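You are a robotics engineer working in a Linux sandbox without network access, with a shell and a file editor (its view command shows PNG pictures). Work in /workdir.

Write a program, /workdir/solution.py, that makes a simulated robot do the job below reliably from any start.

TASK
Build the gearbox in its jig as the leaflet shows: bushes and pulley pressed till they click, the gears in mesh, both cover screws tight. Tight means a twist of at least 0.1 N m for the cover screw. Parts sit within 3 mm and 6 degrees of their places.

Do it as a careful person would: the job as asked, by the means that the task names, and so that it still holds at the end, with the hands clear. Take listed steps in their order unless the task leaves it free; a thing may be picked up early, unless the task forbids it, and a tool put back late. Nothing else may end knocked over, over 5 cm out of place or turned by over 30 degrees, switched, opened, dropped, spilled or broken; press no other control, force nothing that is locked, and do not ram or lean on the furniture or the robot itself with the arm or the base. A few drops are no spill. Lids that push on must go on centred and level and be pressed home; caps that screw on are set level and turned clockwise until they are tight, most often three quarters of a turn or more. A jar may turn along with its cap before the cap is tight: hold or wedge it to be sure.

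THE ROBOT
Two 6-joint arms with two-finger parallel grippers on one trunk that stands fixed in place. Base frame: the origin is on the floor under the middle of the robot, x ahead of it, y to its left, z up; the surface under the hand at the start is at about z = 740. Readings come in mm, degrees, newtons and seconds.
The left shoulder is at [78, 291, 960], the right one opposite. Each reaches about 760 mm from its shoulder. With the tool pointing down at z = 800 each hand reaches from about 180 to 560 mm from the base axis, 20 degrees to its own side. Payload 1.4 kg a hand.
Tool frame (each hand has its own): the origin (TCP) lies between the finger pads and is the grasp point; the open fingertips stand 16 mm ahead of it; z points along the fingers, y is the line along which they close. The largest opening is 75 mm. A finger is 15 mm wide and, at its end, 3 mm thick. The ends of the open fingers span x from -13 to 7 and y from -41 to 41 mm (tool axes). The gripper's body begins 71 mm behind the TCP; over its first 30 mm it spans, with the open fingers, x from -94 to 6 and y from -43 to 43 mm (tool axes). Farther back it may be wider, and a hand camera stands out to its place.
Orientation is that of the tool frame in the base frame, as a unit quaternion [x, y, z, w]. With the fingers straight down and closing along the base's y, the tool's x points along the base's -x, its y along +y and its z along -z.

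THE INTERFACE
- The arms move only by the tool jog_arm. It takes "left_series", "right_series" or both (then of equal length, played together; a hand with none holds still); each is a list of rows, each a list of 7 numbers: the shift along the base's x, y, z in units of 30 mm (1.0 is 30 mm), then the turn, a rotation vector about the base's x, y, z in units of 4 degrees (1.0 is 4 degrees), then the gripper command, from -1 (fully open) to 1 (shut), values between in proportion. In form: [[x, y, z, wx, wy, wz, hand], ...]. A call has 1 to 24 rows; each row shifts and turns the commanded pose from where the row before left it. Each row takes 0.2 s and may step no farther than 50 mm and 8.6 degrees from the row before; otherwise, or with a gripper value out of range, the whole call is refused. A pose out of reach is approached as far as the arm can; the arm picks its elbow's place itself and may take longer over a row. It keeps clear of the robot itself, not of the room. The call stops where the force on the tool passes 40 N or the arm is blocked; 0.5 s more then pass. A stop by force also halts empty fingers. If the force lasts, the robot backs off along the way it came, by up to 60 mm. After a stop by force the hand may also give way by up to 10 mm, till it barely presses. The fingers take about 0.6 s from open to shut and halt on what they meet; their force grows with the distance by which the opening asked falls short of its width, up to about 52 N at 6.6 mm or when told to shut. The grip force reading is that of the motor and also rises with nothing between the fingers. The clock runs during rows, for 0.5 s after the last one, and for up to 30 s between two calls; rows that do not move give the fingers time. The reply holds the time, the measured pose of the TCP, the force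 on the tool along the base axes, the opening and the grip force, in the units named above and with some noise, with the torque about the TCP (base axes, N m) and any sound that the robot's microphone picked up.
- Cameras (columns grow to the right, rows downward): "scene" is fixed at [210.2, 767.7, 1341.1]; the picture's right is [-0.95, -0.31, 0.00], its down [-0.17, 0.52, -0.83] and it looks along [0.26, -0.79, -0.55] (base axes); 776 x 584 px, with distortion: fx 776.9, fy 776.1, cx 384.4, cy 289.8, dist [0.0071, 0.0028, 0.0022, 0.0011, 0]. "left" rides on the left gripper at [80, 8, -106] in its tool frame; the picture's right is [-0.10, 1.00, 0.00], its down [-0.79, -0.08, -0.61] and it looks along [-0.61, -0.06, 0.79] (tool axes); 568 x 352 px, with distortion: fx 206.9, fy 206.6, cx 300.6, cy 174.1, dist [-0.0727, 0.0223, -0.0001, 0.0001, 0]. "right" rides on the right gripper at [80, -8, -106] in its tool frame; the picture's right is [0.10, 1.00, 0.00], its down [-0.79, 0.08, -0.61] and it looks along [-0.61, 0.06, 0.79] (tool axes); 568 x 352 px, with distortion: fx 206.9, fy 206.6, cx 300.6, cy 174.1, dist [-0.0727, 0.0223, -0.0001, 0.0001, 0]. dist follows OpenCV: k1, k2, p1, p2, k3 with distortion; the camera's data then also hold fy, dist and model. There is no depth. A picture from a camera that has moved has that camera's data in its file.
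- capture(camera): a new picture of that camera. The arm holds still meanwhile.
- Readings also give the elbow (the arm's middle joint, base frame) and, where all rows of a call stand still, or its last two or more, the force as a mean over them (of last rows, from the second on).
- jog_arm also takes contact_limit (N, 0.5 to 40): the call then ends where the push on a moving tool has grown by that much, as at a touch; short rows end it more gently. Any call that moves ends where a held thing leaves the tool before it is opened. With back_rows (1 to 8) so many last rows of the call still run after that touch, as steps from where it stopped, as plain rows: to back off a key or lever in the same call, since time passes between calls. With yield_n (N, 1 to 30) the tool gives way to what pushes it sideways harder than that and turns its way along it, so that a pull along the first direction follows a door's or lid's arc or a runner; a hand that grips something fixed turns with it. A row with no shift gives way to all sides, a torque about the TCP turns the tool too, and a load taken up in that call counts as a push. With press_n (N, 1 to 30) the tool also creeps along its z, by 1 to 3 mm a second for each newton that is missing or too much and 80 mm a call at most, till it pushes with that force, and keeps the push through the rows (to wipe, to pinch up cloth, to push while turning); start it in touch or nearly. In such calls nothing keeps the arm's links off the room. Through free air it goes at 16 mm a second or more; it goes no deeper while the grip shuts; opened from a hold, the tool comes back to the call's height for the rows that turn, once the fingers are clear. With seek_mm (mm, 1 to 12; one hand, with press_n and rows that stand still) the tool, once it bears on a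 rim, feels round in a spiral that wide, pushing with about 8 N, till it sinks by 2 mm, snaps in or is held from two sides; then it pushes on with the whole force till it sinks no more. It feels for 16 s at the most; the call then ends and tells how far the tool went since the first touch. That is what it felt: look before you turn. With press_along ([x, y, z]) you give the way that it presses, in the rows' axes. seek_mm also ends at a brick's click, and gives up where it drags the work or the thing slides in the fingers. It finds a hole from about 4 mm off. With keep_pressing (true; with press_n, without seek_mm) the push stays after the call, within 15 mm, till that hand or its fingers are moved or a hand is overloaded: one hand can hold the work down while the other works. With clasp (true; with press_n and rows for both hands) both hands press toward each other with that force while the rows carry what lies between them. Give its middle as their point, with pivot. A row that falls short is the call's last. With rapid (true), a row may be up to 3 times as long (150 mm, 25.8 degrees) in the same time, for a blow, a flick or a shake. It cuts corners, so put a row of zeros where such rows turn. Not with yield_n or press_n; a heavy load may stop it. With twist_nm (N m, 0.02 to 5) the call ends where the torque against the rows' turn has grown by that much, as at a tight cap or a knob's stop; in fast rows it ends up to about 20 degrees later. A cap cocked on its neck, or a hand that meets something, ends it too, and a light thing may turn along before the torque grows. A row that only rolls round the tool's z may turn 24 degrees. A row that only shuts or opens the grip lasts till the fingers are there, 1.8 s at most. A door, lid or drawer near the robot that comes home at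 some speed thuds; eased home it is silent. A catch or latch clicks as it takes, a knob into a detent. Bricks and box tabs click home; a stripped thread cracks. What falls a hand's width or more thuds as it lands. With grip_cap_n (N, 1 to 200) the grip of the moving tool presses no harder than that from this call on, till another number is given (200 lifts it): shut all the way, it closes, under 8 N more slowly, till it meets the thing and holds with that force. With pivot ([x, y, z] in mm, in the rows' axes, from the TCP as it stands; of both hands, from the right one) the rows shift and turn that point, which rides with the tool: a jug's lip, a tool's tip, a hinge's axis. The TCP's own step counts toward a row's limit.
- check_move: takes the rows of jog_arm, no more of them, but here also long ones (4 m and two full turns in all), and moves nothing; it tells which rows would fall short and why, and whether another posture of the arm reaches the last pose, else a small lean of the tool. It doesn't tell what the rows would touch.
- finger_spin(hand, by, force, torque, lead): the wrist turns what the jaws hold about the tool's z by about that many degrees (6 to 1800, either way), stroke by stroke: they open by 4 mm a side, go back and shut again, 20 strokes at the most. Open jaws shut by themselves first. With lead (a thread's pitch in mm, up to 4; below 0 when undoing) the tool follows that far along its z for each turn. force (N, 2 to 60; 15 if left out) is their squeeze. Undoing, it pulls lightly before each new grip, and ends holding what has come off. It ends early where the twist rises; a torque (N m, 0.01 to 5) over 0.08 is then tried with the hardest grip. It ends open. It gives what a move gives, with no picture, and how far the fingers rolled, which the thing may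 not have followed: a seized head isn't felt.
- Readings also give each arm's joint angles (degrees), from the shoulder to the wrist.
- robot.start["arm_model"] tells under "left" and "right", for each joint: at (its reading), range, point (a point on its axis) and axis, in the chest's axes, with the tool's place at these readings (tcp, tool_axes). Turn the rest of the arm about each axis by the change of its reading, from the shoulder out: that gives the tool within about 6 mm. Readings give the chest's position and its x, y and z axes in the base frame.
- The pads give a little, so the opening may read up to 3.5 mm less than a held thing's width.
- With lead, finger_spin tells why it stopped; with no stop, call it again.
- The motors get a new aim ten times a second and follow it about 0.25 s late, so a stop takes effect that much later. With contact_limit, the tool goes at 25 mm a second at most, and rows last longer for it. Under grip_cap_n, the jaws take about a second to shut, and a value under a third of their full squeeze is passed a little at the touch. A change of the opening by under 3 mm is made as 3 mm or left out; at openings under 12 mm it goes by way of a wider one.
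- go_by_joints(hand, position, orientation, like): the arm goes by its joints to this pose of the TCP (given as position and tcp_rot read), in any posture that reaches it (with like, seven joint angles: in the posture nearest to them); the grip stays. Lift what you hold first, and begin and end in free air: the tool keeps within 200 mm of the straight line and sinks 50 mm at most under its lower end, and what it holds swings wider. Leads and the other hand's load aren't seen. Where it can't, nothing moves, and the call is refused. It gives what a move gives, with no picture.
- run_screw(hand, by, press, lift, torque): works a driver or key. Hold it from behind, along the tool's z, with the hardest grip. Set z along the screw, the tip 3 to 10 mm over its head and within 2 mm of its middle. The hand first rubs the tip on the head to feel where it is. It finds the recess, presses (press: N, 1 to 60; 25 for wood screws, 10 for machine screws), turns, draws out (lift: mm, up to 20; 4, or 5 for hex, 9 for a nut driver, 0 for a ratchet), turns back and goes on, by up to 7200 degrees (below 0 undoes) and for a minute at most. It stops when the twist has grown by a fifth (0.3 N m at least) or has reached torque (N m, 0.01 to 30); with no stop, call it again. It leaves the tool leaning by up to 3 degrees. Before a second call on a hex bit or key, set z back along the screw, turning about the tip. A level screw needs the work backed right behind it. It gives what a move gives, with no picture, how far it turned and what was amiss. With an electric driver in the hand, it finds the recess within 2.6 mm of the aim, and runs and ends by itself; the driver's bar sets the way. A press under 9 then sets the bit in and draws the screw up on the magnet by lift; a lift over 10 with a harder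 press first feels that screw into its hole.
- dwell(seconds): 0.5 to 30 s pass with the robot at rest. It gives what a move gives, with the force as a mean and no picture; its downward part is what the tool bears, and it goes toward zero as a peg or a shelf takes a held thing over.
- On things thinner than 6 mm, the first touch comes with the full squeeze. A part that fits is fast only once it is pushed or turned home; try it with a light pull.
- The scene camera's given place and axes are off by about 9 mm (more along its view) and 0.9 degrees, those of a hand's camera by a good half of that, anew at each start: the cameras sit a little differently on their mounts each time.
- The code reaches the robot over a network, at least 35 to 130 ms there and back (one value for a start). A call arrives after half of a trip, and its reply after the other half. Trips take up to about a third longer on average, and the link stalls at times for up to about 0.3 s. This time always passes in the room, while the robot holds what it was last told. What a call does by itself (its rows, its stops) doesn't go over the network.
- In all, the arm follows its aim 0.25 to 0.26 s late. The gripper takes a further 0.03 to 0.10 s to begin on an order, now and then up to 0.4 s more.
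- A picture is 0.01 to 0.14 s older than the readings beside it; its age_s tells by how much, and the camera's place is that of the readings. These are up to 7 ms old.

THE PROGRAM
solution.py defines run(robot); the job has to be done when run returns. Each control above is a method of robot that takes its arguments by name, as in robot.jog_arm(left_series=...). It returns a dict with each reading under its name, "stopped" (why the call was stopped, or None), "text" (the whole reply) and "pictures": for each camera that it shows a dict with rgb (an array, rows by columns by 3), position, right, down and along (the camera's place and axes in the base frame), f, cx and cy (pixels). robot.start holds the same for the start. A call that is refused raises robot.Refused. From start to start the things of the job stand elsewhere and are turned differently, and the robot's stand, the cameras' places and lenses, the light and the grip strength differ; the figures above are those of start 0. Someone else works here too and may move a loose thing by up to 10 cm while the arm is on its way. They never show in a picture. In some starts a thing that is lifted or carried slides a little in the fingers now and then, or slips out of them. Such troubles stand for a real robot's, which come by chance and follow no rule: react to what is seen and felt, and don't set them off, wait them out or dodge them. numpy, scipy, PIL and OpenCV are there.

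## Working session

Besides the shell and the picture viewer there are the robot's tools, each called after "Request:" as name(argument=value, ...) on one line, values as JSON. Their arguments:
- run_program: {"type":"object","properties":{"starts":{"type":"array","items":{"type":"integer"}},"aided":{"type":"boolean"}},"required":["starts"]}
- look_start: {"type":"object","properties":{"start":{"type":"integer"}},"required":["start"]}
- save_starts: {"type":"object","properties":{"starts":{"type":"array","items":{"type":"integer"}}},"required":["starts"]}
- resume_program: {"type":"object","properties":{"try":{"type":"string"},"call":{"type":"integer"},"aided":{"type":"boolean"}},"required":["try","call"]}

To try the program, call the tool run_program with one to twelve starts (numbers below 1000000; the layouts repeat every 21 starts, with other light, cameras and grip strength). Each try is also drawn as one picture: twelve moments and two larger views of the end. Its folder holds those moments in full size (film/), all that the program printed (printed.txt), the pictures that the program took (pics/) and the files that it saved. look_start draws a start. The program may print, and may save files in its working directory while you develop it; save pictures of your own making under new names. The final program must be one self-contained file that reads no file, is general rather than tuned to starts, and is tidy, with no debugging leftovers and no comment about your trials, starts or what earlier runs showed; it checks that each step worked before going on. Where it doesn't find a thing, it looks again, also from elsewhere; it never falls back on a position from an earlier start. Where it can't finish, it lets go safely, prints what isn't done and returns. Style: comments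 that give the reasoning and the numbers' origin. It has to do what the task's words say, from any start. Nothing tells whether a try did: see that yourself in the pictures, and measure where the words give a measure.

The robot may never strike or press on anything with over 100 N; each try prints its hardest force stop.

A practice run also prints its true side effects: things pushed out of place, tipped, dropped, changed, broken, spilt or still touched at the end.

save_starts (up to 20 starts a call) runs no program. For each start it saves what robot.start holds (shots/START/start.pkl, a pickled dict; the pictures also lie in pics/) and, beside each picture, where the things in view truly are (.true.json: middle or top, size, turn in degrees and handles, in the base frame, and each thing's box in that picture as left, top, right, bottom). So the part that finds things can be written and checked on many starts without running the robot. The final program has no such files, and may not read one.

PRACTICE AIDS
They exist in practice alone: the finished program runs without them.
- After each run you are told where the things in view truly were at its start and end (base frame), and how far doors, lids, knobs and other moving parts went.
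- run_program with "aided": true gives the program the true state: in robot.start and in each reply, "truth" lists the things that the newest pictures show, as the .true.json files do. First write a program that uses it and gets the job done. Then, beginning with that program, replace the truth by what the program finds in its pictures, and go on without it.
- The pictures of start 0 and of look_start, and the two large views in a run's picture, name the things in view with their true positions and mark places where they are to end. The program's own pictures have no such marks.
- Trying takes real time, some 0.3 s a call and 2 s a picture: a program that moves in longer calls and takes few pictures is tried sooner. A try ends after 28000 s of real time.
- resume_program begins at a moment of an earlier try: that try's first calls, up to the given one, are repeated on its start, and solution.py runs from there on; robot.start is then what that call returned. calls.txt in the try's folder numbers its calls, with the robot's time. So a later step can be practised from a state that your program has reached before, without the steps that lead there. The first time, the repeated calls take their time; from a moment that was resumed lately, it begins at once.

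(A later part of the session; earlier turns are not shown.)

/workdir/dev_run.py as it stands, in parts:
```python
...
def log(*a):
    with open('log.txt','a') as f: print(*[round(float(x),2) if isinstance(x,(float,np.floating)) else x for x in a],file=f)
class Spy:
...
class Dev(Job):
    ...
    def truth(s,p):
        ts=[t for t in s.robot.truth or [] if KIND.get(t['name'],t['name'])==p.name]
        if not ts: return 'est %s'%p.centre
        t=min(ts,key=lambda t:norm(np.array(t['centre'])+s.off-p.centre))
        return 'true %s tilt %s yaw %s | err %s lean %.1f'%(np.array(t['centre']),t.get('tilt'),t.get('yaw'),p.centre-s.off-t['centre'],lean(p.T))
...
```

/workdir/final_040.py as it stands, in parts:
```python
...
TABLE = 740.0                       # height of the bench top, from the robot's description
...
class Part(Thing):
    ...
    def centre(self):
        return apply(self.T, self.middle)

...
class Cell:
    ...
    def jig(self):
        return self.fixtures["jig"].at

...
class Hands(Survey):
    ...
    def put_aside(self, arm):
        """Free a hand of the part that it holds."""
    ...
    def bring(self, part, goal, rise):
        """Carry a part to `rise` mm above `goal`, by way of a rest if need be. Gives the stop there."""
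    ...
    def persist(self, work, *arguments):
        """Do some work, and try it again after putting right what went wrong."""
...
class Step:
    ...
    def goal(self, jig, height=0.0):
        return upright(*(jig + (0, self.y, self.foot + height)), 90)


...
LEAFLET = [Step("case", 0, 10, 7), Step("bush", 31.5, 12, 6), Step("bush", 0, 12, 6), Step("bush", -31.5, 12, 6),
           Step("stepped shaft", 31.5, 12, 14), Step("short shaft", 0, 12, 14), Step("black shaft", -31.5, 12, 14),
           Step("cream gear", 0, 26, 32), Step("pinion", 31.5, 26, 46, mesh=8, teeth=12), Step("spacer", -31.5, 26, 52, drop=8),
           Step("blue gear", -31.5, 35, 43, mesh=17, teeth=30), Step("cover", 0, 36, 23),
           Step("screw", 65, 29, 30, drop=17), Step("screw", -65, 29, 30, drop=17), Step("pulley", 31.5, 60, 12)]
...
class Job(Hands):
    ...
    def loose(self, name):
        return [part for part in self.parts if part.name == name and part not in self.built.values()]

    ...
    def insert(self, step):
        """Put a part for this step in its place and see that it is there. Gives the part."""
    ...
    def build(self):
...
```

```bash
cd /workdir && cat dev_run.py && cat build.py && cat src/e_vision.py
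```

```text
"""runs the job from src with logging; truth (if aided) is only logged"""
import sys,os,pickle,time,traceback; sys.path.insert(0,'/workdir/src')
from l_job import *
np.set_printoptions(linewidth=220,suppress=True,precision=1)
KIND={'gearbox case':'case','gearbox cover':'cover','flanged bush':'bush','cream double gear':'cream gear','brass pinion':'pinion','gear spacer':'spacer','cover screw':'screw','red pulley':'pulley','red cross screwdriver':'driver'}
def log(*a):
    with open('log.txt','a') as f: print(*[round(float(x),2) if isinstance(x,(float,np.floating)) else x for x in a],file=f)
class Spy:
    cap=2000
    def __init__(s,robot): s.r=robot;s.start=robot.start;s.Refused=robot.Refused;s.known={};s.n=0;s.pics=0;s.truth=robot.start.get('truth');s.t=0
    def __getattr__(s,name):
        def f(**k):
            r=getattr(s.r,name)(**k);s.n+=1;s.last=r;s.t=r.get('time_s',s.t)
            if r.get('truth'): s.truth=r['truth']
            if s.t>s.cap: raise TimeoutError
            if name=='capture': s.pics+=1
            else:
                h=[l for l in r['text'].split('\n') if l.startswith('heard') or 'out of reach' in l]
                if h or r['stopped']: log('  !!',s.n,*h,(r['stopped'] or '')[:110])
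            return r
        return f
JIG={0:(540,40),12:(540,40),15:(540,40),1:(590,-10),2:(590,-10),20:(590,-10),3:(540,90),4:(490,90),5:(490,-10),6:(490,40),19:(490,40),7:(590,-60),16:(590,-60),18:(590,-60),8:(490,-60),17:(490,-60),9:(540,-10),11:(540,-10),10:(590,-110),13:(540,-60),14:(540,-110)}
class Dev(Job):
    @property
    def off(s): return s.jig-[*JIG[int(os.getcwd().split('start')[-1])%21],740]
    def tell(s,*a):
        if a[0]=='look' and (a[2] and norm(a[4][:3])<1.5 or a[3]<25): return
        if a[0] in('candidate','fingers'): return
        log(*a,*(['#%d t%.0f cpu%.0f'%(s.robot.n,s.robot.t,time.process_time())] if a[0] in('=====','LOST','FAILED','strokes','jig','===== rake','===== aside') else []))
    def truth(s,p):
        ts=[t for t in s.robot.truth or [] if KIND.get(t['name'],t['name'])==p.name]
        if not ts: return 'est %s'%p.centre
        t=min(ts,key=lambda t:norm(np.array(t['centre'])+s.off-p.centre))
        return 'true %s tilt %s yaw %s | err %s lean %.1f'%(np.array(t['centre']),t.get('tilt'),t.get('yaw'),p.centre-s.off-t['centre'],lean(p.T))
    def describe(s,st):
        T=st.T;yaw=heading(np.cross(T[:3,1],UP));p=np.degrees(np.arctan2(T[:3,2]@circle(np.radians(yaw)),-T[2,2]))
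        return '%s y%d p%d at%s room%.1f least%.1f'%(st.arm.side[0],yaw,round(p),T[:3,3].round(),st.room,st.least)
    def look(s,arm):
        v=super().look(arm)
        with open('log.pkl','ab') as f: pickle.dump(dict(name='%d'%s.robot.n,count=s.robot.pics,pic={k:x for k,x in s.robot.last['pictures'][arm.side].items() if k!='rgb'},side=arm.side,T=v.T,opening=arm.opening,mount=arm.calibration.mount,jig=s.jig,truth=s.robot.truth,held=arm.held and arm.held.name,parts=[(p.name,p.T.copy()) for p in s.parts]),f)
        return v
def run(robot):
    j=Dev(Spy(robot))
    try: j.build()
    except Exception: log(traceback.format_exc());print('EXC')
    log('END calls',j.robot.n,'pics',j.robot.pics,'t',j.robot.t,'cpu',time.process_time(),'MB',__import__('resource').getrusage(0).ru_maxrss//1024)
"""python3 build.py dev|final -> solution.py"""
import sys,glob,re,ast
mode=sys.argv[1]
out=[]
for f in sorted(glob.glob('/workdir/src/[0a-l]_*.py')):
    t=''.join(l for l in open(f) if not re.match(r'from [a-l]_\w+ import \*',l))
    out.append(t.strip('\n'))
text=out[0]+'\n'+'\n\n\n'.join(out[1:])+'\n'
if mode=='final':
    text=text.replace('    def tell(self, *words):\n        pass\n\n','')
    text=re.sub(r'^( *)self\.tell\("(?:LOST)".*\n',lambda m:m.group(1)+'print(f"Trying again: {trouble}.")\n',text,flags=re.M)
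    text=re.sub(r'^ *self\.tell\(.*\n','',text,flags=re.M)
    text=re.sub(r'^( *)\w+ = (.*)  # dev\n',r'\1\2\n',text,flags=re.M)
    assert 'tell(' not in text and 'truth' not in text and 'describe' not in text
else:
    d=open('/workdir/dev_run.py').read()
    d=d.replace("; sys.path.insert(0,'/workdir/src')",'').replace('from l_job import *\n','')
    text+='\n\n'+d
tree=ast.parse(text)
# unused local names and unused top-level names / methods
for fn in ast.walk(tree):
    if isinstance(fn,ast.FunctionDef) and mode=='final':
        st={n.id for n in ast.walk(fn) if isinstance(n,ast.Name) and isinstance(n.ctx,ast.Store)}
        ld={n.id for n in ast.walk(fn) if isinstance(n,ast.Name) and isinstance(n.ctx,ast.Load)}
        un=(st|{a.arg for a in fn.args.args})-ld-{'_','self'}
        if un: print('unused in',fn.name,un)
        if len(re.findall(r'\b'+fn.name+r'\b',text))<2 and not fn.name.startswith('__') : print('never used',fn.name)
if mode=='final':
    for n in tree.body:
        if isinstance(n,ast.Assign):
            for t in ast.walk(n.targets[0]):
                if isinstance(t,ast.Name) and len(re.findall(r'\b'+t.id+r'\b',text))<2: print('never used',t.id)
open(sys.argv[2] if len(sys.argv)>2 else '/workdir/solution.py','w').write(text)
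print(mode,len(text.split('\n')),'lines')
from c_shapes import *
from d_colours import *
# ---------------------------------------------------------------- pictures and model fitting

class View:
    """One picture with the pose T of its camera (x right, y down, z along the view)."""

    def __init__(self, picture, side=None):
        self.side, self.rgb = side, picture["rgb"]
        self.height, self.width = self.rgb.shape[:2]
        self.focal = np.array([picture["f"], picture.get("fy", picture["f"])])
        self.centre = np.array([picture["cx"], picture["cy"]])
        self.dist = np.array(picture.get("dist", np.zeros(5)), float)
        axes = np.array([picture["right"], picture["down"], picture["along"]]).T
        self.given = pose(picture["position"], Rotation.from_matrix(axes).as_matrix())
        self.T, self.hands = self.given.copy(), []
        self.colour, self.likely = classify(self.rgb)
        light = (self.rgb / np.float32(255)) ** 2.2
        self.light = 2 * light - light.mean(2, keepdims=True)               # with hue counting double

    @property
    def eye(self):
        return self.T[:3, 3]

    def project(self, points):
        """Pixels of base-frame points; those behind or far beside the lens land far outside."""
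        local = (np.atleast_2d(points) - self.eye) @ self.T[:3, :3]
        depth = np.maximum(local[:, 2], 0.4 * norm(local[:, :2]) + 1e-6)
        x, y = local[:, 0] / depth, local[:, 1] / depth
        k1, k2, p1, p2, k3 = self.dist
        rr = x * x + y * y
        gain = 1 + rr * (k1 + rr * (k2 + rr * k3))
        bent = np.stack([x * gain + 2 * p1 * x * y + p2 * (rr + 2 * x * x),
                         y * gain + 2 * p2 * x * y + p1 * (rr + 2 * y * y)], axis=1)
        return bent * self.focal + self.centre

    def rays(self, pixels):
        flat = (np.atleast_2d(pixels) - self.centre) / self.focal
        flat = cv2.undistortPointsIter(flat[:, None], np.eye(3), self.dist, None, None,
                                       (cv2.TERM_CRITERIA_COUNT, 12, 0))[:, 0]
        return unit(np.c_[flat, np.ones(len(flat))]) @ self.T[:3, :3].T

    def open_to(self, things):
        """A mask of the pixels that none of the things covers."""
        pixels = np.dstack(np.meshgrid(np.arange(1.5, self.width, 4), np.arange(1.5, self.height, 4)))
        free = cast(self.eye, self.rays(pixels.reshape(-1, 2)), things)[2].reshape(pixels.shape[:2]) < 0
        return cv2.erode(cv2.resize(free.astype(np.uint8), None, fx=4, fy=4, interpolation=cv2.INTER_NEAREST), np.ones((7, 7)))

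    def cover_up(self, mask, thing):
        """Take a small thing out of such a mask."""
        for solid in thing.solids:
            pixels = self.project(apply(thing.T, solid.corners))
            if self.shows(pixels).any():
                outline = cv2.convexHull(np.rint(pixels).astype(np.int32))
                cv2.fillConvexPoly(mask, outline, 0)
                cv2.polylines(mask, [outline], True, 0, 5)

    def shows(self, pixels, margin=0):
        return ((pixels >= margin) & (pixels <= np.array([self.width, self.height]) - 1 - margin)).all(-1)

    def slopes(self, points):
        """Pixels per mm that each point moves along the base axes: n x 2 x 3."""
        here = self.project(points)
        return np.stack([(self.project(points + 0.01 * axis) - here) / 0.01 for axis in np.eye(3)], axis=2)


def sample(image, pixels):
    pixels = pixels.astype(np.float32)
    return cv2.remap(image, pixels[..., 0], pixels[..., 1], cv2.INTER_CUBIC, borderMode=cv2.BORDER_REPLICATE)


class Edges:
    """The outline points of some things that a view should show, given all the things there are."""

    def __init__(self, view, things, scene, spacing=2.5):
        self.view = view
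        points, tangents, owners, bevels = [np.zeros((0, 3))], [np.zeros((0, 3))], [np.zeros(0, int)], [np.zeros(0)]
        for thing in things:
            eye = apply(inverse(thing.T), view.eye)
            for solid in thing.solids:
                for p, t in solid.outline(eye, lambda at: spacing * norm(at - eye) / view.focal[0]):
                    points.append(apply(thing.T, p))
                    tangents.append(t @ thing.T[:3, :3].T)
                    owners.append(np.full(len(p), scene.index(thing)))
                    bevels.append(np.full(len(p), solid.bevel))
        points, tangents, owners = np.vstack(points), np.vstack(tangents), np.concatenate(owners)
        pixels = view.project(points)
        keep = view.shows(pixels, 4)
        self.points, self.pixels, self.owners = points[keep], pixels[keep], owners[keep]
        along = unit(view.project(self.points + 0.1 * tangents[keep]) - self.pixels)
        self.normals = along[:, ::-1] * [1, -1]
        # The models are good to half a millimetre, so close to the lens misses are counted in coarser pixels.
        distance = norm(self.points - view.eye)
        self.coarse = np.maximum(1, 0.53 * view.focal[0] / distance)
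        self.sides = np.zeros((len(self.points), 2), int)
        if not len(self.points):
            return
        # Probe 1.5 pixels to either side: an edge counts where two materials meet, one of them
        # this thing's, and nothing else stands in front.
        wide = 1.5 + 0.5 * np.concatenate(bevels)[keep] * view.focal[0] / distance
        probes = self.pixels + np.array([-wide, wide])[..., None] * self.normals
        depth, material, owner = (a.reshape(2, -1) for a in cast(view.eye, view.rays(probes.reshape(-1, 2)), scene))
        mine = owner == self.owners
        slack = 3 + 0.04 * distance
        hidden = ((depth < distance - np.where(mine, 2.5 * slack, slack)).any(0))
        self.sides = material.T
        self.keep(mine.any(0) & ~hidden & (material[0] != material[1]))

    def keep(self, which):
        for name in ("points", "pixels", "normals", "coarse", "sides", "owners"):
            setattr(self, name, getattr(self, name)[which])

    def __len__(self):
        return len(self.points)

    def agreement(self, pixels):
        """How well (0 to 1) the two materials flank each edge, were it at these pixels (... x n x 2)."""
        view, product = self.view, 1.0
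        for column, sign in enumerate((-1, 1)):
            u, v = np.moveaxis(np.rint(pixels + sign * 1.8 * self.normals).astype(int), -1, 0)
            u, v = u.clip(0, view.width - 1), v.clip(0, view.height - 1)
            own, rival = (view.likely[v, u, self.sides[:, side]] / 255 for side in (column, 1 - column))
            product = product * np.where(self.sides[:, column] == UNKNOWN, 1 - rival, own * (1 - 0.7 * rival))
        return np.sqrt(product)

    def measure(self, reach):
        """Search `reach` pixels across each edge. Gives the pixels found and their weights."""
        steps = np.arange(-reach - 2, reach + 2.01, 0.5)
        across = self.normals * self.coarse[:, None]
        line = self.pixels + steps[:, None, None] * across
        colour = sample(self.view.colour, line)
        change = norm(colour[2:] - colour[:-2])
        contrast = norm(colour[4:] - colour[:-4])[2:-2]
        fits = self.agreement(line[4:-4])
        score = fits * change[3:-3] / (change[3:-3] + 0.15) * np.exp(-0.3 * (steps[4:-4, None] / reach) ** 2)
        n, best = np.arange(len(self)), score.argmax(0)
        # A lens blurs the light itself, so the edge lies where that, not the picture's value, changes
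        # fastest from the one side's colour to the other's.
        light = sample(self.view.light, line)
        # Round steel fades into the bench that it mirrors, so there only the hue marks the edge.
        mirroring = (np.sort(self.sides, axis=1) == (GREEN, STEEL)).all(1)
        light[:, mirroring] /= np.maximum(light[:, mirroring].sum(2, keepdims=True), 1e-3)
        direction = unit(light[best + 7, n] - light[best + 1, n])
        near = np.clip(best + 4 + np.arange(-4, 5)[:, None], 1, len(steps) - 2)
        rate = np.sum((light[near + 1, n] - light[near - 1, n]) * direction, axis=2)
        top = rate[1:-1].argmax(0) + 1
        before, peak, after = rate[top - 1, n], rate[top, n], rate[top + 1, n]
        fine = np.clip(0.5 * (before - after) / np.minimum(before - 2 * peak + after, -1e-6), -1, 1)
        offset = steps[best + 4] + 0.5 * (top - 4 + fine)
        weight = fits[best, n] * np.clip(contrast[best, n] / 0.25, 0, 1)
        return self.pixels + offset[:, None] * across, np.where(weight > 0.15, weight, 0.0)


EDGE_NOISE = 0.5        # pixels; neighbouring edge points err together, so more than one point's scatter


def edge_rows(edges, found, points, about):
    """Misses in pixels of edge points now at `points`, and their change with a nudge about `about`."""
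    across = edges.normals / edges.coarse[:, None]
    miss = np.sum((found - edges.view.project(points)) * across, axis=1)
    slope = np.einsum("ni,nij->nj", across, edges.view.slopes(points))
    return miss, np.c_[slope, np.radians(np.cross(points - about, slope))]


def robust(miss, weight, reach):
    return weight / (1 + (miss / (0.25 + 0.17 * reach)) ** 2) ** 2 / EDGE_NOISE ** 2


def searches(start):
    """Search widths in pixels, narrowing from `start`."""
    return [r for r in (20, 12, 7, 4) if r < 1.4 * start] + [2.5, 1.5]


def swing_view(view, landmarks, scene, spread):
    """Turn a view's camera, by up to `spread` degrees each way, to where the landmarks match best."""
    edges = Edges(view, landmarks, scene, 5)
    if len(edges) < 10:
        return
    rows = np.radians(np.cross((edges.points - view.eye)[:, None], view.slopes(edges.points)))
    steps = np.linspace(-spread, spread, 2 * int(np.ceil(spread / 0.7)) + 1)
    turns = np.array(list(itertools.product(steps, repeat=3)))
    turns = turns[norm(turns) <= 1.1 * spread]
    scores = [edges.agreement(edges.pixels - np.einsum("nij,kj->kni", rows, some)).sum(1) for some in np.array_split(turns, 8)]
    view.T = nudged(view.T, np.r_[0, 0, 0, turns[np.concatenate(scores).argmax()]])


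def fit_view(view, landmarks, scene, prior, spread, start=4, nearest=-np.inf):
    """Move a view's camera till the landmarks' outlines match. The camera is expected at `prior`
    with the covariance `spread`; scene() lists all things that may hide the landmarks.

    Gives what the picture alone says (a stiffness and a pull at the pose found) and how many
    of how many edge points match."""
    stiffness = np.linalg.inv(spread)
    seen, matched, expected = np.zeros((6, 6)), 0, 0
    for reach in searches(start):
        edges = Edges(view, landmarks, scene(), 2.5 if reach < 4 else 4)
        edges.keep(edges.points[:, 2] > nearest)
        if len(edges) < 6:
            break
        found, weight = edges.measure(reach)
        for _ in range(4):
            miss, rows = edge_rows(edges, found, edges.points, view.eye)
            w = robust(miss, weight, reach)
            seen = (rows.T * w) @ rows
            view.T = nudged(view.T, np.linalg.solve(seen + stiffness, stiffness @ step_between(view.T, prior) - (rows.T * w) @ miss))
        matched, expected = int(np.sum((np.abs(miss) < 1) & (weight > 0))), len(edges)
    return seen, stiffness @ step_between(prior, view.T), matched, expected


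def disc(radius):
    """Level shifts of up to `radius` mm, about a pixel apart."""
    steps = np.linspace(-radius, radius, 2 * int(np.ceil(radius / 0.8)) + 1)
    return np.array([(x, y, 0) for x in steps for y in steps if np.hypot(x, y) <= 1.05 * radius])


def seek_thing(thing, sightings, shifts, turns=(0,), axis=UP):
    """Move a thing by that of the shifts, and that of the turns about `axis`, at which its outline
    is best flanked by the right colours."""
    start, middle, best = thing.T, apply(thing.T, thing.middle), -np.inf
    for angle in turns:
        thing.T = pose(middle, turn(angle * axis)) @ shifted(start, -middle)
        score = -1e-3 * norm(shifts)
        for view, scene in sightings:
            edges = Edges(view, [thing], scene, 1.5 if thing.reach < 40 else 5)
            if len(edges) > 3:
                score += edges.agreement(edges.pixels + np.einsum("nij,kj->kni", view.slopes(edges.points), shifts)).sum(1)
        if score.max() > best:
            best, found = score.max(), shifted(thing.T, shifts[score.argmax()])
    thing.T = found


def fit_thing(thing, sightings, spread, prior=None):
    """Move a thing till its outline matches in all sightings, each a view and the things it shows.

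    It is expected at `prior`, or else where it is now, with the covariance `spread`. Gives the share
    of the outline that matches."""
    prior, stiffness = thing.T if prior is None else prior, np.linalg.inv(spread)
    for reach in searches(4):
        measured = []
        for view, scene in sightings:
            edges = Edges(view, [thing], scene, 1.5 if thing.reach < 40 else 2.5)
            if len(edges) > 3:
                measured.append((edges, apply(inverse(thing.T), edges.points), *edges.measure(reach)))
        for _ in range(4):
            normal, wish, matched, expected = stiffness, stiffness @ step_between(thing.T, prior), 0, 0
            for edges, local, found, weight in measured:
                miss, rows = edge_rows(edges, found, apply(thing.T, local), thing.at)
                w = robust(miss, weight, reach) * (0.6 if thing.reach < 40 else 1)
                normal, wish = normal + (rows.T * w) @ rows, wish + (rows.T * w) @ miss
                matched, expected = matched + np.sum((np.abs(miss) < 1) & (weight > 0)), expected + len(edges)
            thing.T = nudged(thing.T, np.linalg.solve(normal, wish))
    return matched / max(expected, 8)


def level_edges_match(thing, view, scene, T, higher):
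    """How well (0 to 1) a view shows the level edges of a thing, were it so much `higher` than the pose T."""
    thing.T = shifted(T, higher * UP)
    edges = Edges(view, [thing], scene, 1.0)
    if not len(edges):
        return 0.0
    level = np.sum(unit(view.project(edges.points + UP) - edges.pixels) * edges.normals, axis=1) ** 2
    found, weight = edges.measure(2)
    return level @ (edges.agreement(edges.pixels) + weight * (norm(found - edges.pixels) < 1)) / 2 / max(level.sum(), 5)


def spread_of(R=np.eye(3), shift=(0, 0, 0), turns=(0, 0, 0), lever=(0, 0, 0)):
    """Covariance of a nudge whose standard deviations are given along the axes R. The turns are
    about a point from which `lever` leads to the pose's origin."""
    axes = np.kron(np.eye(2), R[:3, :3])
    axes[:3, 3:] = np.radians(np.cross(R[:3, :3].T, lever)).T
    return axes @ np.diag(np.maximum(np.r_[shift, turns], 0.01) ** 2) @ axes.T


class Chart:
    """A level grid on which several views are laid. Only what truly stands at the grid's height shows at
    the same place in all of them."""

    STEP = 1.5

    def __init__(self, low, high):
        self.low = np.asarray(low, float)
        self.points = np.dstack(np.meshgrid(*(np.arange(a, b, self.STEP) for a, b in zip(low, high)), indexing="ij"))

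    def shares(self, masks, height, materials):
        """How much each point looks like one of the materials. `masks` maps each view to its usable pixels."""
        points = np.c_[self.points.reshape(-1, 2), np.full(self.points[..., 0].size, TABLE + height)]
        total, weights = 0.0, 0.02
        for view, mask in masks.items():
            pixels = view.project(points).reshape(self.points.shape).astype(np.float32)
            # A view counts by its pixels per square mm there.
            weight = view.focal[0] ** 2 * (view.eye[2] - TABLE) / norm(points - view.eye).reshape(pixels.shape[:2]) ** 3
            weight = weight * cv2.remap(mask, pixels, None, cv2.INTER_NEAREST)
            total = total + weight * cv2.remap(view.likely[..., materials].max(2), pixels, None, cv2.INTER_LINEAR) / 255
            weights = weights + weight
        return total / weights

    def patches(self, shares, thinnest):
        """The points of each connected patch that is at least `thinnest` mm wide, largest first."""
        brush = cv2.getStructuringElement(cv2.MORPH_ELLIPSE, (2 * int(thinnest / self.STEP / 2) + 1,) * 2)
        count, labels = cv2.connectedComponents(cv2.morphologyEx((shares > 0.5).astype(np.uint8), cv2.MORPH_OPEN, brush))
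        return sorted((self.points[labels == n] for n in range(1, count)), key=len, reverse=True)

    def plate(self, view):
        """Where a view shows the jig's white plate with green all round it."""
        masks = {view: np.ones((view.height, view.width), np.uint8)}
        summed = lambda shares, x, y: cv2.boxFilter(shares, -1, (int(y / self.STEP), int(x / self.STEP)), normalize=False)
        plate, green = self.shares(masks, 10, [WHITE, BROWN]), self.shares(masks, 0, [GREEN])
        score = summed(plate - green, 96, 190) * (summed(green, 140, 234) - summed(green, 110, 204))
        return self.points.reshape(-1, 2)[score.argmax()]

    def foot_of_sheet(self, masks, width):
        """The middle and the yaw of the line on which a white sheet of this width stands, facing the robot."""
        white = self.shares(masks, 0, [WHITE, CREAM, STEEL]) - self.shares(masks, 0, [GREEN])
        along, behind = np.meshgrid(np.arange(-width / 2, width / 2, self.STEP), np.arange(-9, 9.1, self.STEP))
        best = -np.inf,
        for yaw in np.arange(-15, 15.1):
            cells = np.rint(np.dstack([behind, along]) @ turn((0, 0, yaw))[:2, :2].T / self.STEP).astype(int)
            half = np.abs(cells).max((0, 1))
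            kernel = np.zeros(2 * half + 1)
            kernel[cells[..., 0] + half[0], cells[..., 1] + half[1]] = np.sign(behind)
            score = cv2.filter2D(white, -1, kernel, borderType=cv2.BORDER_CONSTANT)
            best = max(best, (score.max(), *self.points.reshape(-1, 2)[score.argmax()], yaw))
        return best[1:]
```

```bash
cd /workdir && cat > ex22.py <<'E'
import sys; sys.path.insert(0,'/workdir')
from dev_run import *
class Done(Exception): pass
class Ex(Dev):
    def tell(s,*a):
        if a[0]=='candidate':
            if a[1]=='screw': log(*a)
        else: super().tell(*a)
    def edge(s):
        step=LEAFLET[12]
        part=min(s.loose('screw'),key=lambda p:(p.centre[2]>TABLE+15,p.centre[0]))
        place=s.bring(part,step.goal(s.jig,step.drop),step.rise)
        log('HELD OVER PLACE',s.truth(part),place.arm.opening)
        s.put_aside(place.arm)
    def do(s,step):
        if min(p.centre[0] for p in s.loose('screw'))<s.jig[0]-215: s.persist(s.edge)
        raise Done
def run(robot):
    sp=Spy(robot);sp.cap=700
    j=Ex(sp)
    try: j.build()
    except Done: pass
    except Exception: log(traceback.format_exc());print('EXC')
    log('END calls',j.robot.n,'pics',j.robot.pics,'t',j.robot.t)
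E
cat > solution.py <<'E'
import sys; sys.path.insert(0,'/workdir')
from ex22 import run
E
```

```text
(no output)
```

Request:
run_program(starts=[205,100,16,37,203,14], aided=true)

```text
start 205: the program ran to its end; ended at 237 s after 141 calls; force stops 0; side effects: none; picture: runs/043_start205/film.png
truly, at the start (base frame, mm): gearbox case middle [429.0, 146.0, 753.0], turned -93.0 degrees; stepped shaft middle [430.0, -260.0, 774.0], turned -90.0 degrees; short shaft middle [465.0, -260.0, 767.0], turned -90.0 degrees; black shaft middle [500.0, -260.0, 777.0], turned -90.0 degrees; brass pinion middle [479.0, -91.0, 753.0], turned 139.0 degrees; cream double gear middle [460.0, 18.0, 753.0], turned 153.0 degrees; gear spacer middle [461.0, -326.0, 744.0], turned -29.0 degrees; blue gear middle [488.0, -178.0, 748.0], turned 45.0 degrees; gearbox cover middle [537.0, 167.0, 751.0], turned -88.0 degrees; flanged bush middle [703.0, -64.0, 747.0], turned -115.0 degrees; flanged bush middle [544.0, -310.0, 747.0], turned -32.0 degrees; flanged bush middle [424.0, -42.0, 747.0], turned 48.0 degrees; cover screw middle [356.0, -132.0, 742.0], turned 165.0 degrees; cover screw middle [656.0, 19.0, 744.0], turned -39.0 degrees; red pulley middle [689.0, 157.0, 747.0], turned 72.0 degrees; long socket screw middle [434.0, -372.0, 806.0], turned -90.0 degrees
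truly, at the end (base frame, mm): gearbox case middle [429.0, 146.0, 753.0], turned -93.0 degrees; stepped shaft middle [430.0, -260.0, 774.0], turned -90.0 degrees; short shaft middle [465.0, -260.0, 767.0], turned -90.0 degrees; black shaft middle [500.0, -260.0, 777.0], turned -90.0 degrees; brass pinion middle [479.0, -91.0, 753.0], turned 139.0 degrees; cream double gear middle [460.0, 18.0, 753.0], turned 153.0 degrees; gear spacer middle [461.0, -326.0, 744.0], turned -29.0 degrees; blue gear middle [488.0, -178.0, 748.0], turned 45.0 degrees; gearbox cover middle [537.0, 167.0, 751.0], turned -88.0 degrees; flanged bush middle [505.0, 60.0, 747.0], turned -79.0 degrees; flanged bush middle [544.0, -310.0, 747.0], turned -32.0 degrees; flanged bush middle [424.0, -41.0, 747.0], turned 48.0 degrees; cover screw middle [383.0, -122.0, 744.0], turned -53.0 degrees; cover screw middle [384.0, 17.0, 744.0], turned 128.0 degrees; red pulley middle [689.0, 157.0, 747.0], turned 72.0 degrees; long socket screw middle [434.0, -372.0, 806.0], turned -90.0 degrees

start 100: the program ran to its end; ended at 246 s after 140 calls; force stops 0; side effects: none; picture: runs/043_start100/film.png
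truly, at the start (base frame, mm): gearbox case middle [429.0, 146.0, 753.0], turned -93.0 degrees; stepped shaft middle [430.0, -260.0, 774.0], turned -90.0 degrees; short shaft middle [465.0, -260.0, 767.0], turned -90.0 degrees; black shaft middle [500.0, -260.0, 777.0], turned -90.0 degrees; brass pinion middle [479.0, -91.0, 753.0], turned 139.0 degrees; cream double gear middle [460.0, 18.0, 753.0], turned 153.0 degrees; gear spacer middle [461.0, -326.0, 744.0], turned -29.0 degrees; blue gear middle [488.0, -178.0, 748.0], turned 45.0 degrees; gearbox cover middle [537.0, 167.0, 751.0], turned -88.0 degrees; flanged bush middle [703.0, -64.0, 747.0], turned -115.0 degrees; flanged bush middle [544.0, -310.0, 747.0], turned -32.0 degrees; flanged bush middle [424.0, -42.0, 747.0], turned 48.0 degrees; cover screw middle [356.0, -132.0, 742.0], turned 165.0 degrees; cover screw middle [656.0, 19.0, 744.0], turned -39.0 degrees; red pulley middle [689.0, 157.0, 747.0], turned 72.0 degrees; long socket screw middle [434.0, -372.0, 806.0], turned -90.0 degrees
truly, at the end (base frame, mm): gearbox case middle [429.0, 146.0, 753.0], turned -93.0 degrees; stepped shaft middle [430.0, -260.0, 774.0], turned -90.0 degrees; short shaft middle [465.0, -260.0, 767.0], turned -90.0 degrees; black shaft middle [500.0, -260.0, 777.0], turned -90.0 degrees; brass pinion middle [479.0, -91.0, 753.0], turned 139.0 degrees; cream double gear middle [460.0, 18.0, 753.0], turned 153.0 degrees; gear spacer middle [461.0, -326.0, 744.0], turned -29.0 degrees; blue gear middle [488.0, -178.0, 748.0], turned 45.0 degrees; gearbox cover middle [537.0, 167.0, 751.0], turned -88.0 degrees; flanged bush middle [544.0, -310.0, 747.0], turned -32.0 degrees; flanged bush middle [424.0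, -42.0, 747.0], turned 48.0 degrees; cover screw middle [385.0, -123.0, 744.0], turned -50.0 degrees; cover screw middle [387.0, 17.0, 744.0], turned 127.0 degrees; red pulley middle [689.0, 157.0, 747.0], turned 72.0 degrees; long socket screw middle [434.0, -372.0, 806.0], turned -90.0 degrees; long socket screw middle [466.0, -372.0, 806.0], turned -90.0 degrees

start 16: the program ran to its end; ended at 276 s after 160 calls; force stops 0; side effects: none; picture: runs/043_start16/film.png
truly, at the start (base frame, mm): gearbox case middle [429.0, 146.0, 753.0], turned -93.0 degrees; stepped shaft middle [430.0, -260.0, 774.0], turned -90.0 degrees; short shaft middle [465.0, -260.0, 767.0], turned -90.0 degrees; black shaft middle [500.0, -260.0, 777.0], turned -90.0 degrees; brass pinion middle [479.0, -91.0, 753.0], turned 139.0 degrees; cream double gear middle [460.0, 18.0, 753.0], turned 153.0 degrees; gear spacer middle [461.0, -326.0, 744.0], turned -29.0 degrees; blue gear middle [488.0, -178.0, 748.0], turned 45.0 degrees; gearbox cover middle [537.0, 167.0, 751.0], turned -88.0 degrees; flanged bush middle [703.0, -64.0, 747.0], turned -115.0 degrees; flanged bush middle [544.0, -310.0, 747.0], turned -32.0 degrees; flanged bush middle [424.0, -42.0, 747.0], turned 48.0 degrees; cover screw middle [356.0, -132.0, 742.0], turned 165.0 degrees; cover screw middle [656.0, 19.0, 744.0], turned -39.0 degrees; red pulley middle [689.0, 157.0, 747.0], turned 72.0 degrees; guide column middle [435.0, -440.0, 794.0], turned -90.0 degrees
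truly, at the end (base frame, mm): gearbox case middle [429.0, 146.0, 753.0], turned -93.0 degrees; stepped shaft middle [430.0, -260.0, 774.0], turned -90.0 degrees; short shaft middle [465.0, -260.0, 767.0], turned -90.0 degrees; black shaft middle [500.0, -260.0, 777.0], turned -90.0 degrees; brass pinion middle [479.0, -91.0, 753.0], turned 139.0 degrees; cream double gear middle [460.0, 18.0, 753.0], turned 153.0 degrees; gear spacer middle [461.0, -326.0, 744.0], turned -29.0 degrees; blue gear middle [488.0, -178.0, 748.0], turned 45.0 degrees; gearbox cover middle [537.0, 167.0, 751.0], turned -88.0 degrees; flanged bush middle [507.0, 60.0, 747.0], turned -84.0 degrees; flanged bush middle [544.0, -310.0, 747.0], turned -32.0 degrees; flanged bush middle [424.0, -42.0, 747.0], turned 48.0 degrees; cover screw middle [387.0, -148.0, 744.0], turned 8.0 degrees; cover screw middle [389.0, 17.0, 744.0], turned 97.0 degrees; red pulley middle [689.0, 157.0, 747.0], turned 72.0 degrees; long socket screw middle [434.0, -372.0, 806.0], turned -90.0 degrees

start 37: the program ran to its end; ended at 239 s after 141 calls; force stops 0; side effects: none; picture: runs/043_start37/film.png
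truly, at the start (base frame, mm): gearbox case middle [429.0, 146.0, 753.0], turned -93.0 degrees; stepped shaft middle [430.0, -260.0, 774.0], turned -90.0 degrees; short shaft middle [465.0, -260.0, 767.0], turned -90.0 degrees; black shaft middle [500.0, -260.0, 777.0], turned -90.0 degrees; brass pinion middle [479.0, -91.0, 753.0], turned 139.0 degrees; cream double gear middle [460.0, 18.0, 753.0], turned 153.0 degrees; gear spacer middle [461.0, -326.0, 744.0], turned -29.0 degrees; blue gear middle [488.0, -178.0, 748.0], turned 45.0 degrees; gearbox cover middle [537.0, 167.0, 751.0], turned -88.0 degrees; flanged bush middle [703.0, -64.0, 747.0], turned -115.0 degrees; flanged bush middle [544.0, -310.0, 747.0], turned -32.0 degrees; flanged bush middle [424.0, -42.0, 747.0], turned 48.0 degrees; cover screw middle [356.0, -132.0, 742.0], turned 165.0 degrees; cover screw middle [656.0, 19.0, 744.0], turned -39.0 degrees; red pulley middle [689.0, 157.0, 747.0], turned 72.0 degrees; long socket screw middle [434.0, -372.0, 806.0], turned -90.0 degrees
truly, at the end (base frame, mm): gearbox case middle [429.0, 146.0, 753.0], turned -93.0 degrees; stepped shaft middle [430.0, -260.0, 774.0], turned -90.0 degrees; short shaft middle [465.0, -260.0, 767.0], turned -90.0 degrees; black shaft middle [500.0, -260.0, 777.0], turned -90.0 degrees; brass pinion middle [479.0, -91.0, 753.0], turned 139.0 degrees; cream double gear middle [460.0, 18.0, 753.0], turned 153.0 degrees; gear spacer middle [461.0, -326.0, 744.0], turned -29.0 degrees; blue gear middle [488.0, -178.0, 748.0], turned 45.0 degrees; gearbox cover middle [537.0, 167.0, 751.0], turned -88.0 degrees; flanged bush middle [544.0, -310.0, 747.0], turned -32.0 degrees; cover screw middle [384.0,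 -152.0, 744.0], turned 172.0 degrees; cover screw middle [387.0, 19.0, 744.0], turned 127.0 degrees; long socket screw middle [434.0, -372.0, 806.0], turned -90.0 degrees; long socket screw middle [466.0, -372.0, 806.0], turned -90.0 degrees; guide column middle [435.0, -440.0, 794.0], turned -90.0 degrees; blue hex key middle [526.0, -372.0, 797.0], turned -90.0 degrees

start 203: the program ran to its end; ended at 152 s after 79 calls; force stops 0; side effects: none; picture: runs/043_start203/film.png
truly, at the start (base frame, mm): gearbox case middle [370.0, 74.0, 753.0], turned 80.0 degrees; stepped shaft middle [380.0, -310.0, 774.0], turned -90.0 degrees; short shaft middle [415.0, -310.0, 767.0], turned -90.0 degrees; black shaft middle [450.0, -310.0, 777.0], turned -90.0 degrees; brass pinion middle [427.0, -254.0, 753.0], turned -144.0 degrees; cream double gear middle [419.0, -176.0, 753.0], turned -93.0 degrees; gear spacer middle [327.0, -199.0, 744.0], turned 27.0 degrees; blue gear middle [536.0, -251.0, 748.0], turned 173.0 degrees; gearbox cover middle [518.0, 92.0, 751.0], turned -79.0 degrees; flanged bush middle [417.0, -123.0, 747.0], turned -80.0 degrees; flanged bush middle [567.0, -387.0, 747.0], turned 136.0 degrees; flanged bush middle [340.0, -238.0, 747.0], turned 95.0 degrees; cover screw middle [449.0, -32.0, 744.0], turned 43.0 degrees; cover screw middle [605.0, -95.0, 744.0], turned -156.0 degrees; red pulley middle [603.0, 120.0, 747.0], turned -17.0 degrees; long socket screw middle [384.0, -422.0, 806.0], turned -90.0 degrees
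truly, at the end (base frame, mm): gearbox case middle [370.0, 74.0, 753.0], turned 80.0 degrees; stepped shaft middle [380.0, -310.0, 774.0], turned -90.0 degrees; short shaft middle [415.0, -310.0, 767.0], turned -90.0 degrees; black shaft middle [450.0, -310.0, 777.0], turned -90.0 degrees; brass pinion middle [427.0, -254.0, 753.0], turned -144.0 degrees; cream double gear middle [419.0, -176.0, 753.0], turned -93.0 degrees; gear spacer middle [327.0, -199.0, 744.0], turned 27.0 degrees; blue gear middle [536.0, -251.0, 748.0], turned 173.0 degrees; gearbox cover middle [518.0, 92.0, 751.0], turned -79.0 degrees; flanged bush middle [417.0, -123.0, 747.0], turned -80.0 degrees; flanged bush middle [567.0, -387.0, 747.0], turned 136.0 degrees; flanged bush middle [340.0, -238.0, 747.0], turned 95.0 degrees; cover screw middle [449.0, -32.0, 744.0], turned 43.0 degrees; cover screw middle [424.0, 171.0, 744.0], turned 175.0 degrees; red pulley middle [603.0, 120.0, 747.0], turned -17.0 degrees

start 14: the program ran to its end; ended at 142 s after 73 calls; force stops 0; side effects: none; picture: runs/043_start14/film.png
truly, at the start (base frame, mm): gearbox case middle [370.0, 74.0, 753.0], turned 80.0 degrees; stepped shaft middle [380.0, -310.0, 774.0], turned -90.0 degrees; short shaft middle [415.0, -310.0, 767.0], turned -90.0 degrees; black shaft middle [450.0, -310.0, 777.0], turned -90.0 degrees; brass pinion middle [427.0, -254.0, 753.0], turned -144.0 degrees; cream double gear middle [419.0, -176.0, 753.0], turned -93.0 degrees; gear spacer middle [327.0, -199.0, 744.0], turned 27.0 degrees; blue gear middle [536.0, -251.0, 748.0], turned 173.0 degrees; gearbox cover middle [518.0, 92.0, 751.0], turned -79.0 degrees; flanged bush middle [417.0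, -123.0, 747.0], turned -80.0 degrees; flanged bush middle [567.0, -387.0, 747.0], turned 136.0 degrees; flanged bush middle [340.0, -238.0, 747.0], turned 95.0 degrees; cover screw middle [449.0, -32.0, 744.0], turned 43.0 degrees; cover screw middle [605.0, -95.0, 744.0], turned -156.0 degrees; red pulley middle [603.0, 120.0, 747.0], turned -17.0 degrees; guide column middle [385.0, -490.0, 794.0], turned -90.0 degrees
truly, at the end (base frame, mm): gearbox case middle [370.0, 74.0, 753.0], turned 80.0 degrees; stepped shaft middle [380.0, -310.0, 774.0], turned -90.0 degrees; short shaft middle [415.0, -310.0, 767.0], turned -90.0 degrees; black shaft middle [450.0, -310.0, 777.0], turned -90.0 degrees; brass pinion middle [427.0, -254.0, 753.0], turned -144.0 degrees; cream double gear middle [419.0, -176.0, 753.0], turned -93.0 degrees; gear spacer middle [327.0, -199.0, 744.0], turned 27.0 degrees; blue gear middle [536.0, -251.0, 748.0], turned 173.0 degrees; gearbox cover middle [518.0, 92.0, 751.0], turned -79.0 degrees; flanged bush middle [417.0, -123.0, 747.0], turned -80.0 degrees; flanged bush middle [567.0, -387.0, 747.0], turned 136.0 degrees; flanged bush middle [340.0, -238.0, 747.0], turned 95.0 degrees; cover screw middle [382.0, -108.0, 744.0], turned 121.0 degrees; cover screw middle [423.0, 171.0, 744.0], turned 174.0 degrees; red pulley middle [603.0, 120.0, 747.0], turned -17.0 degrees
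```

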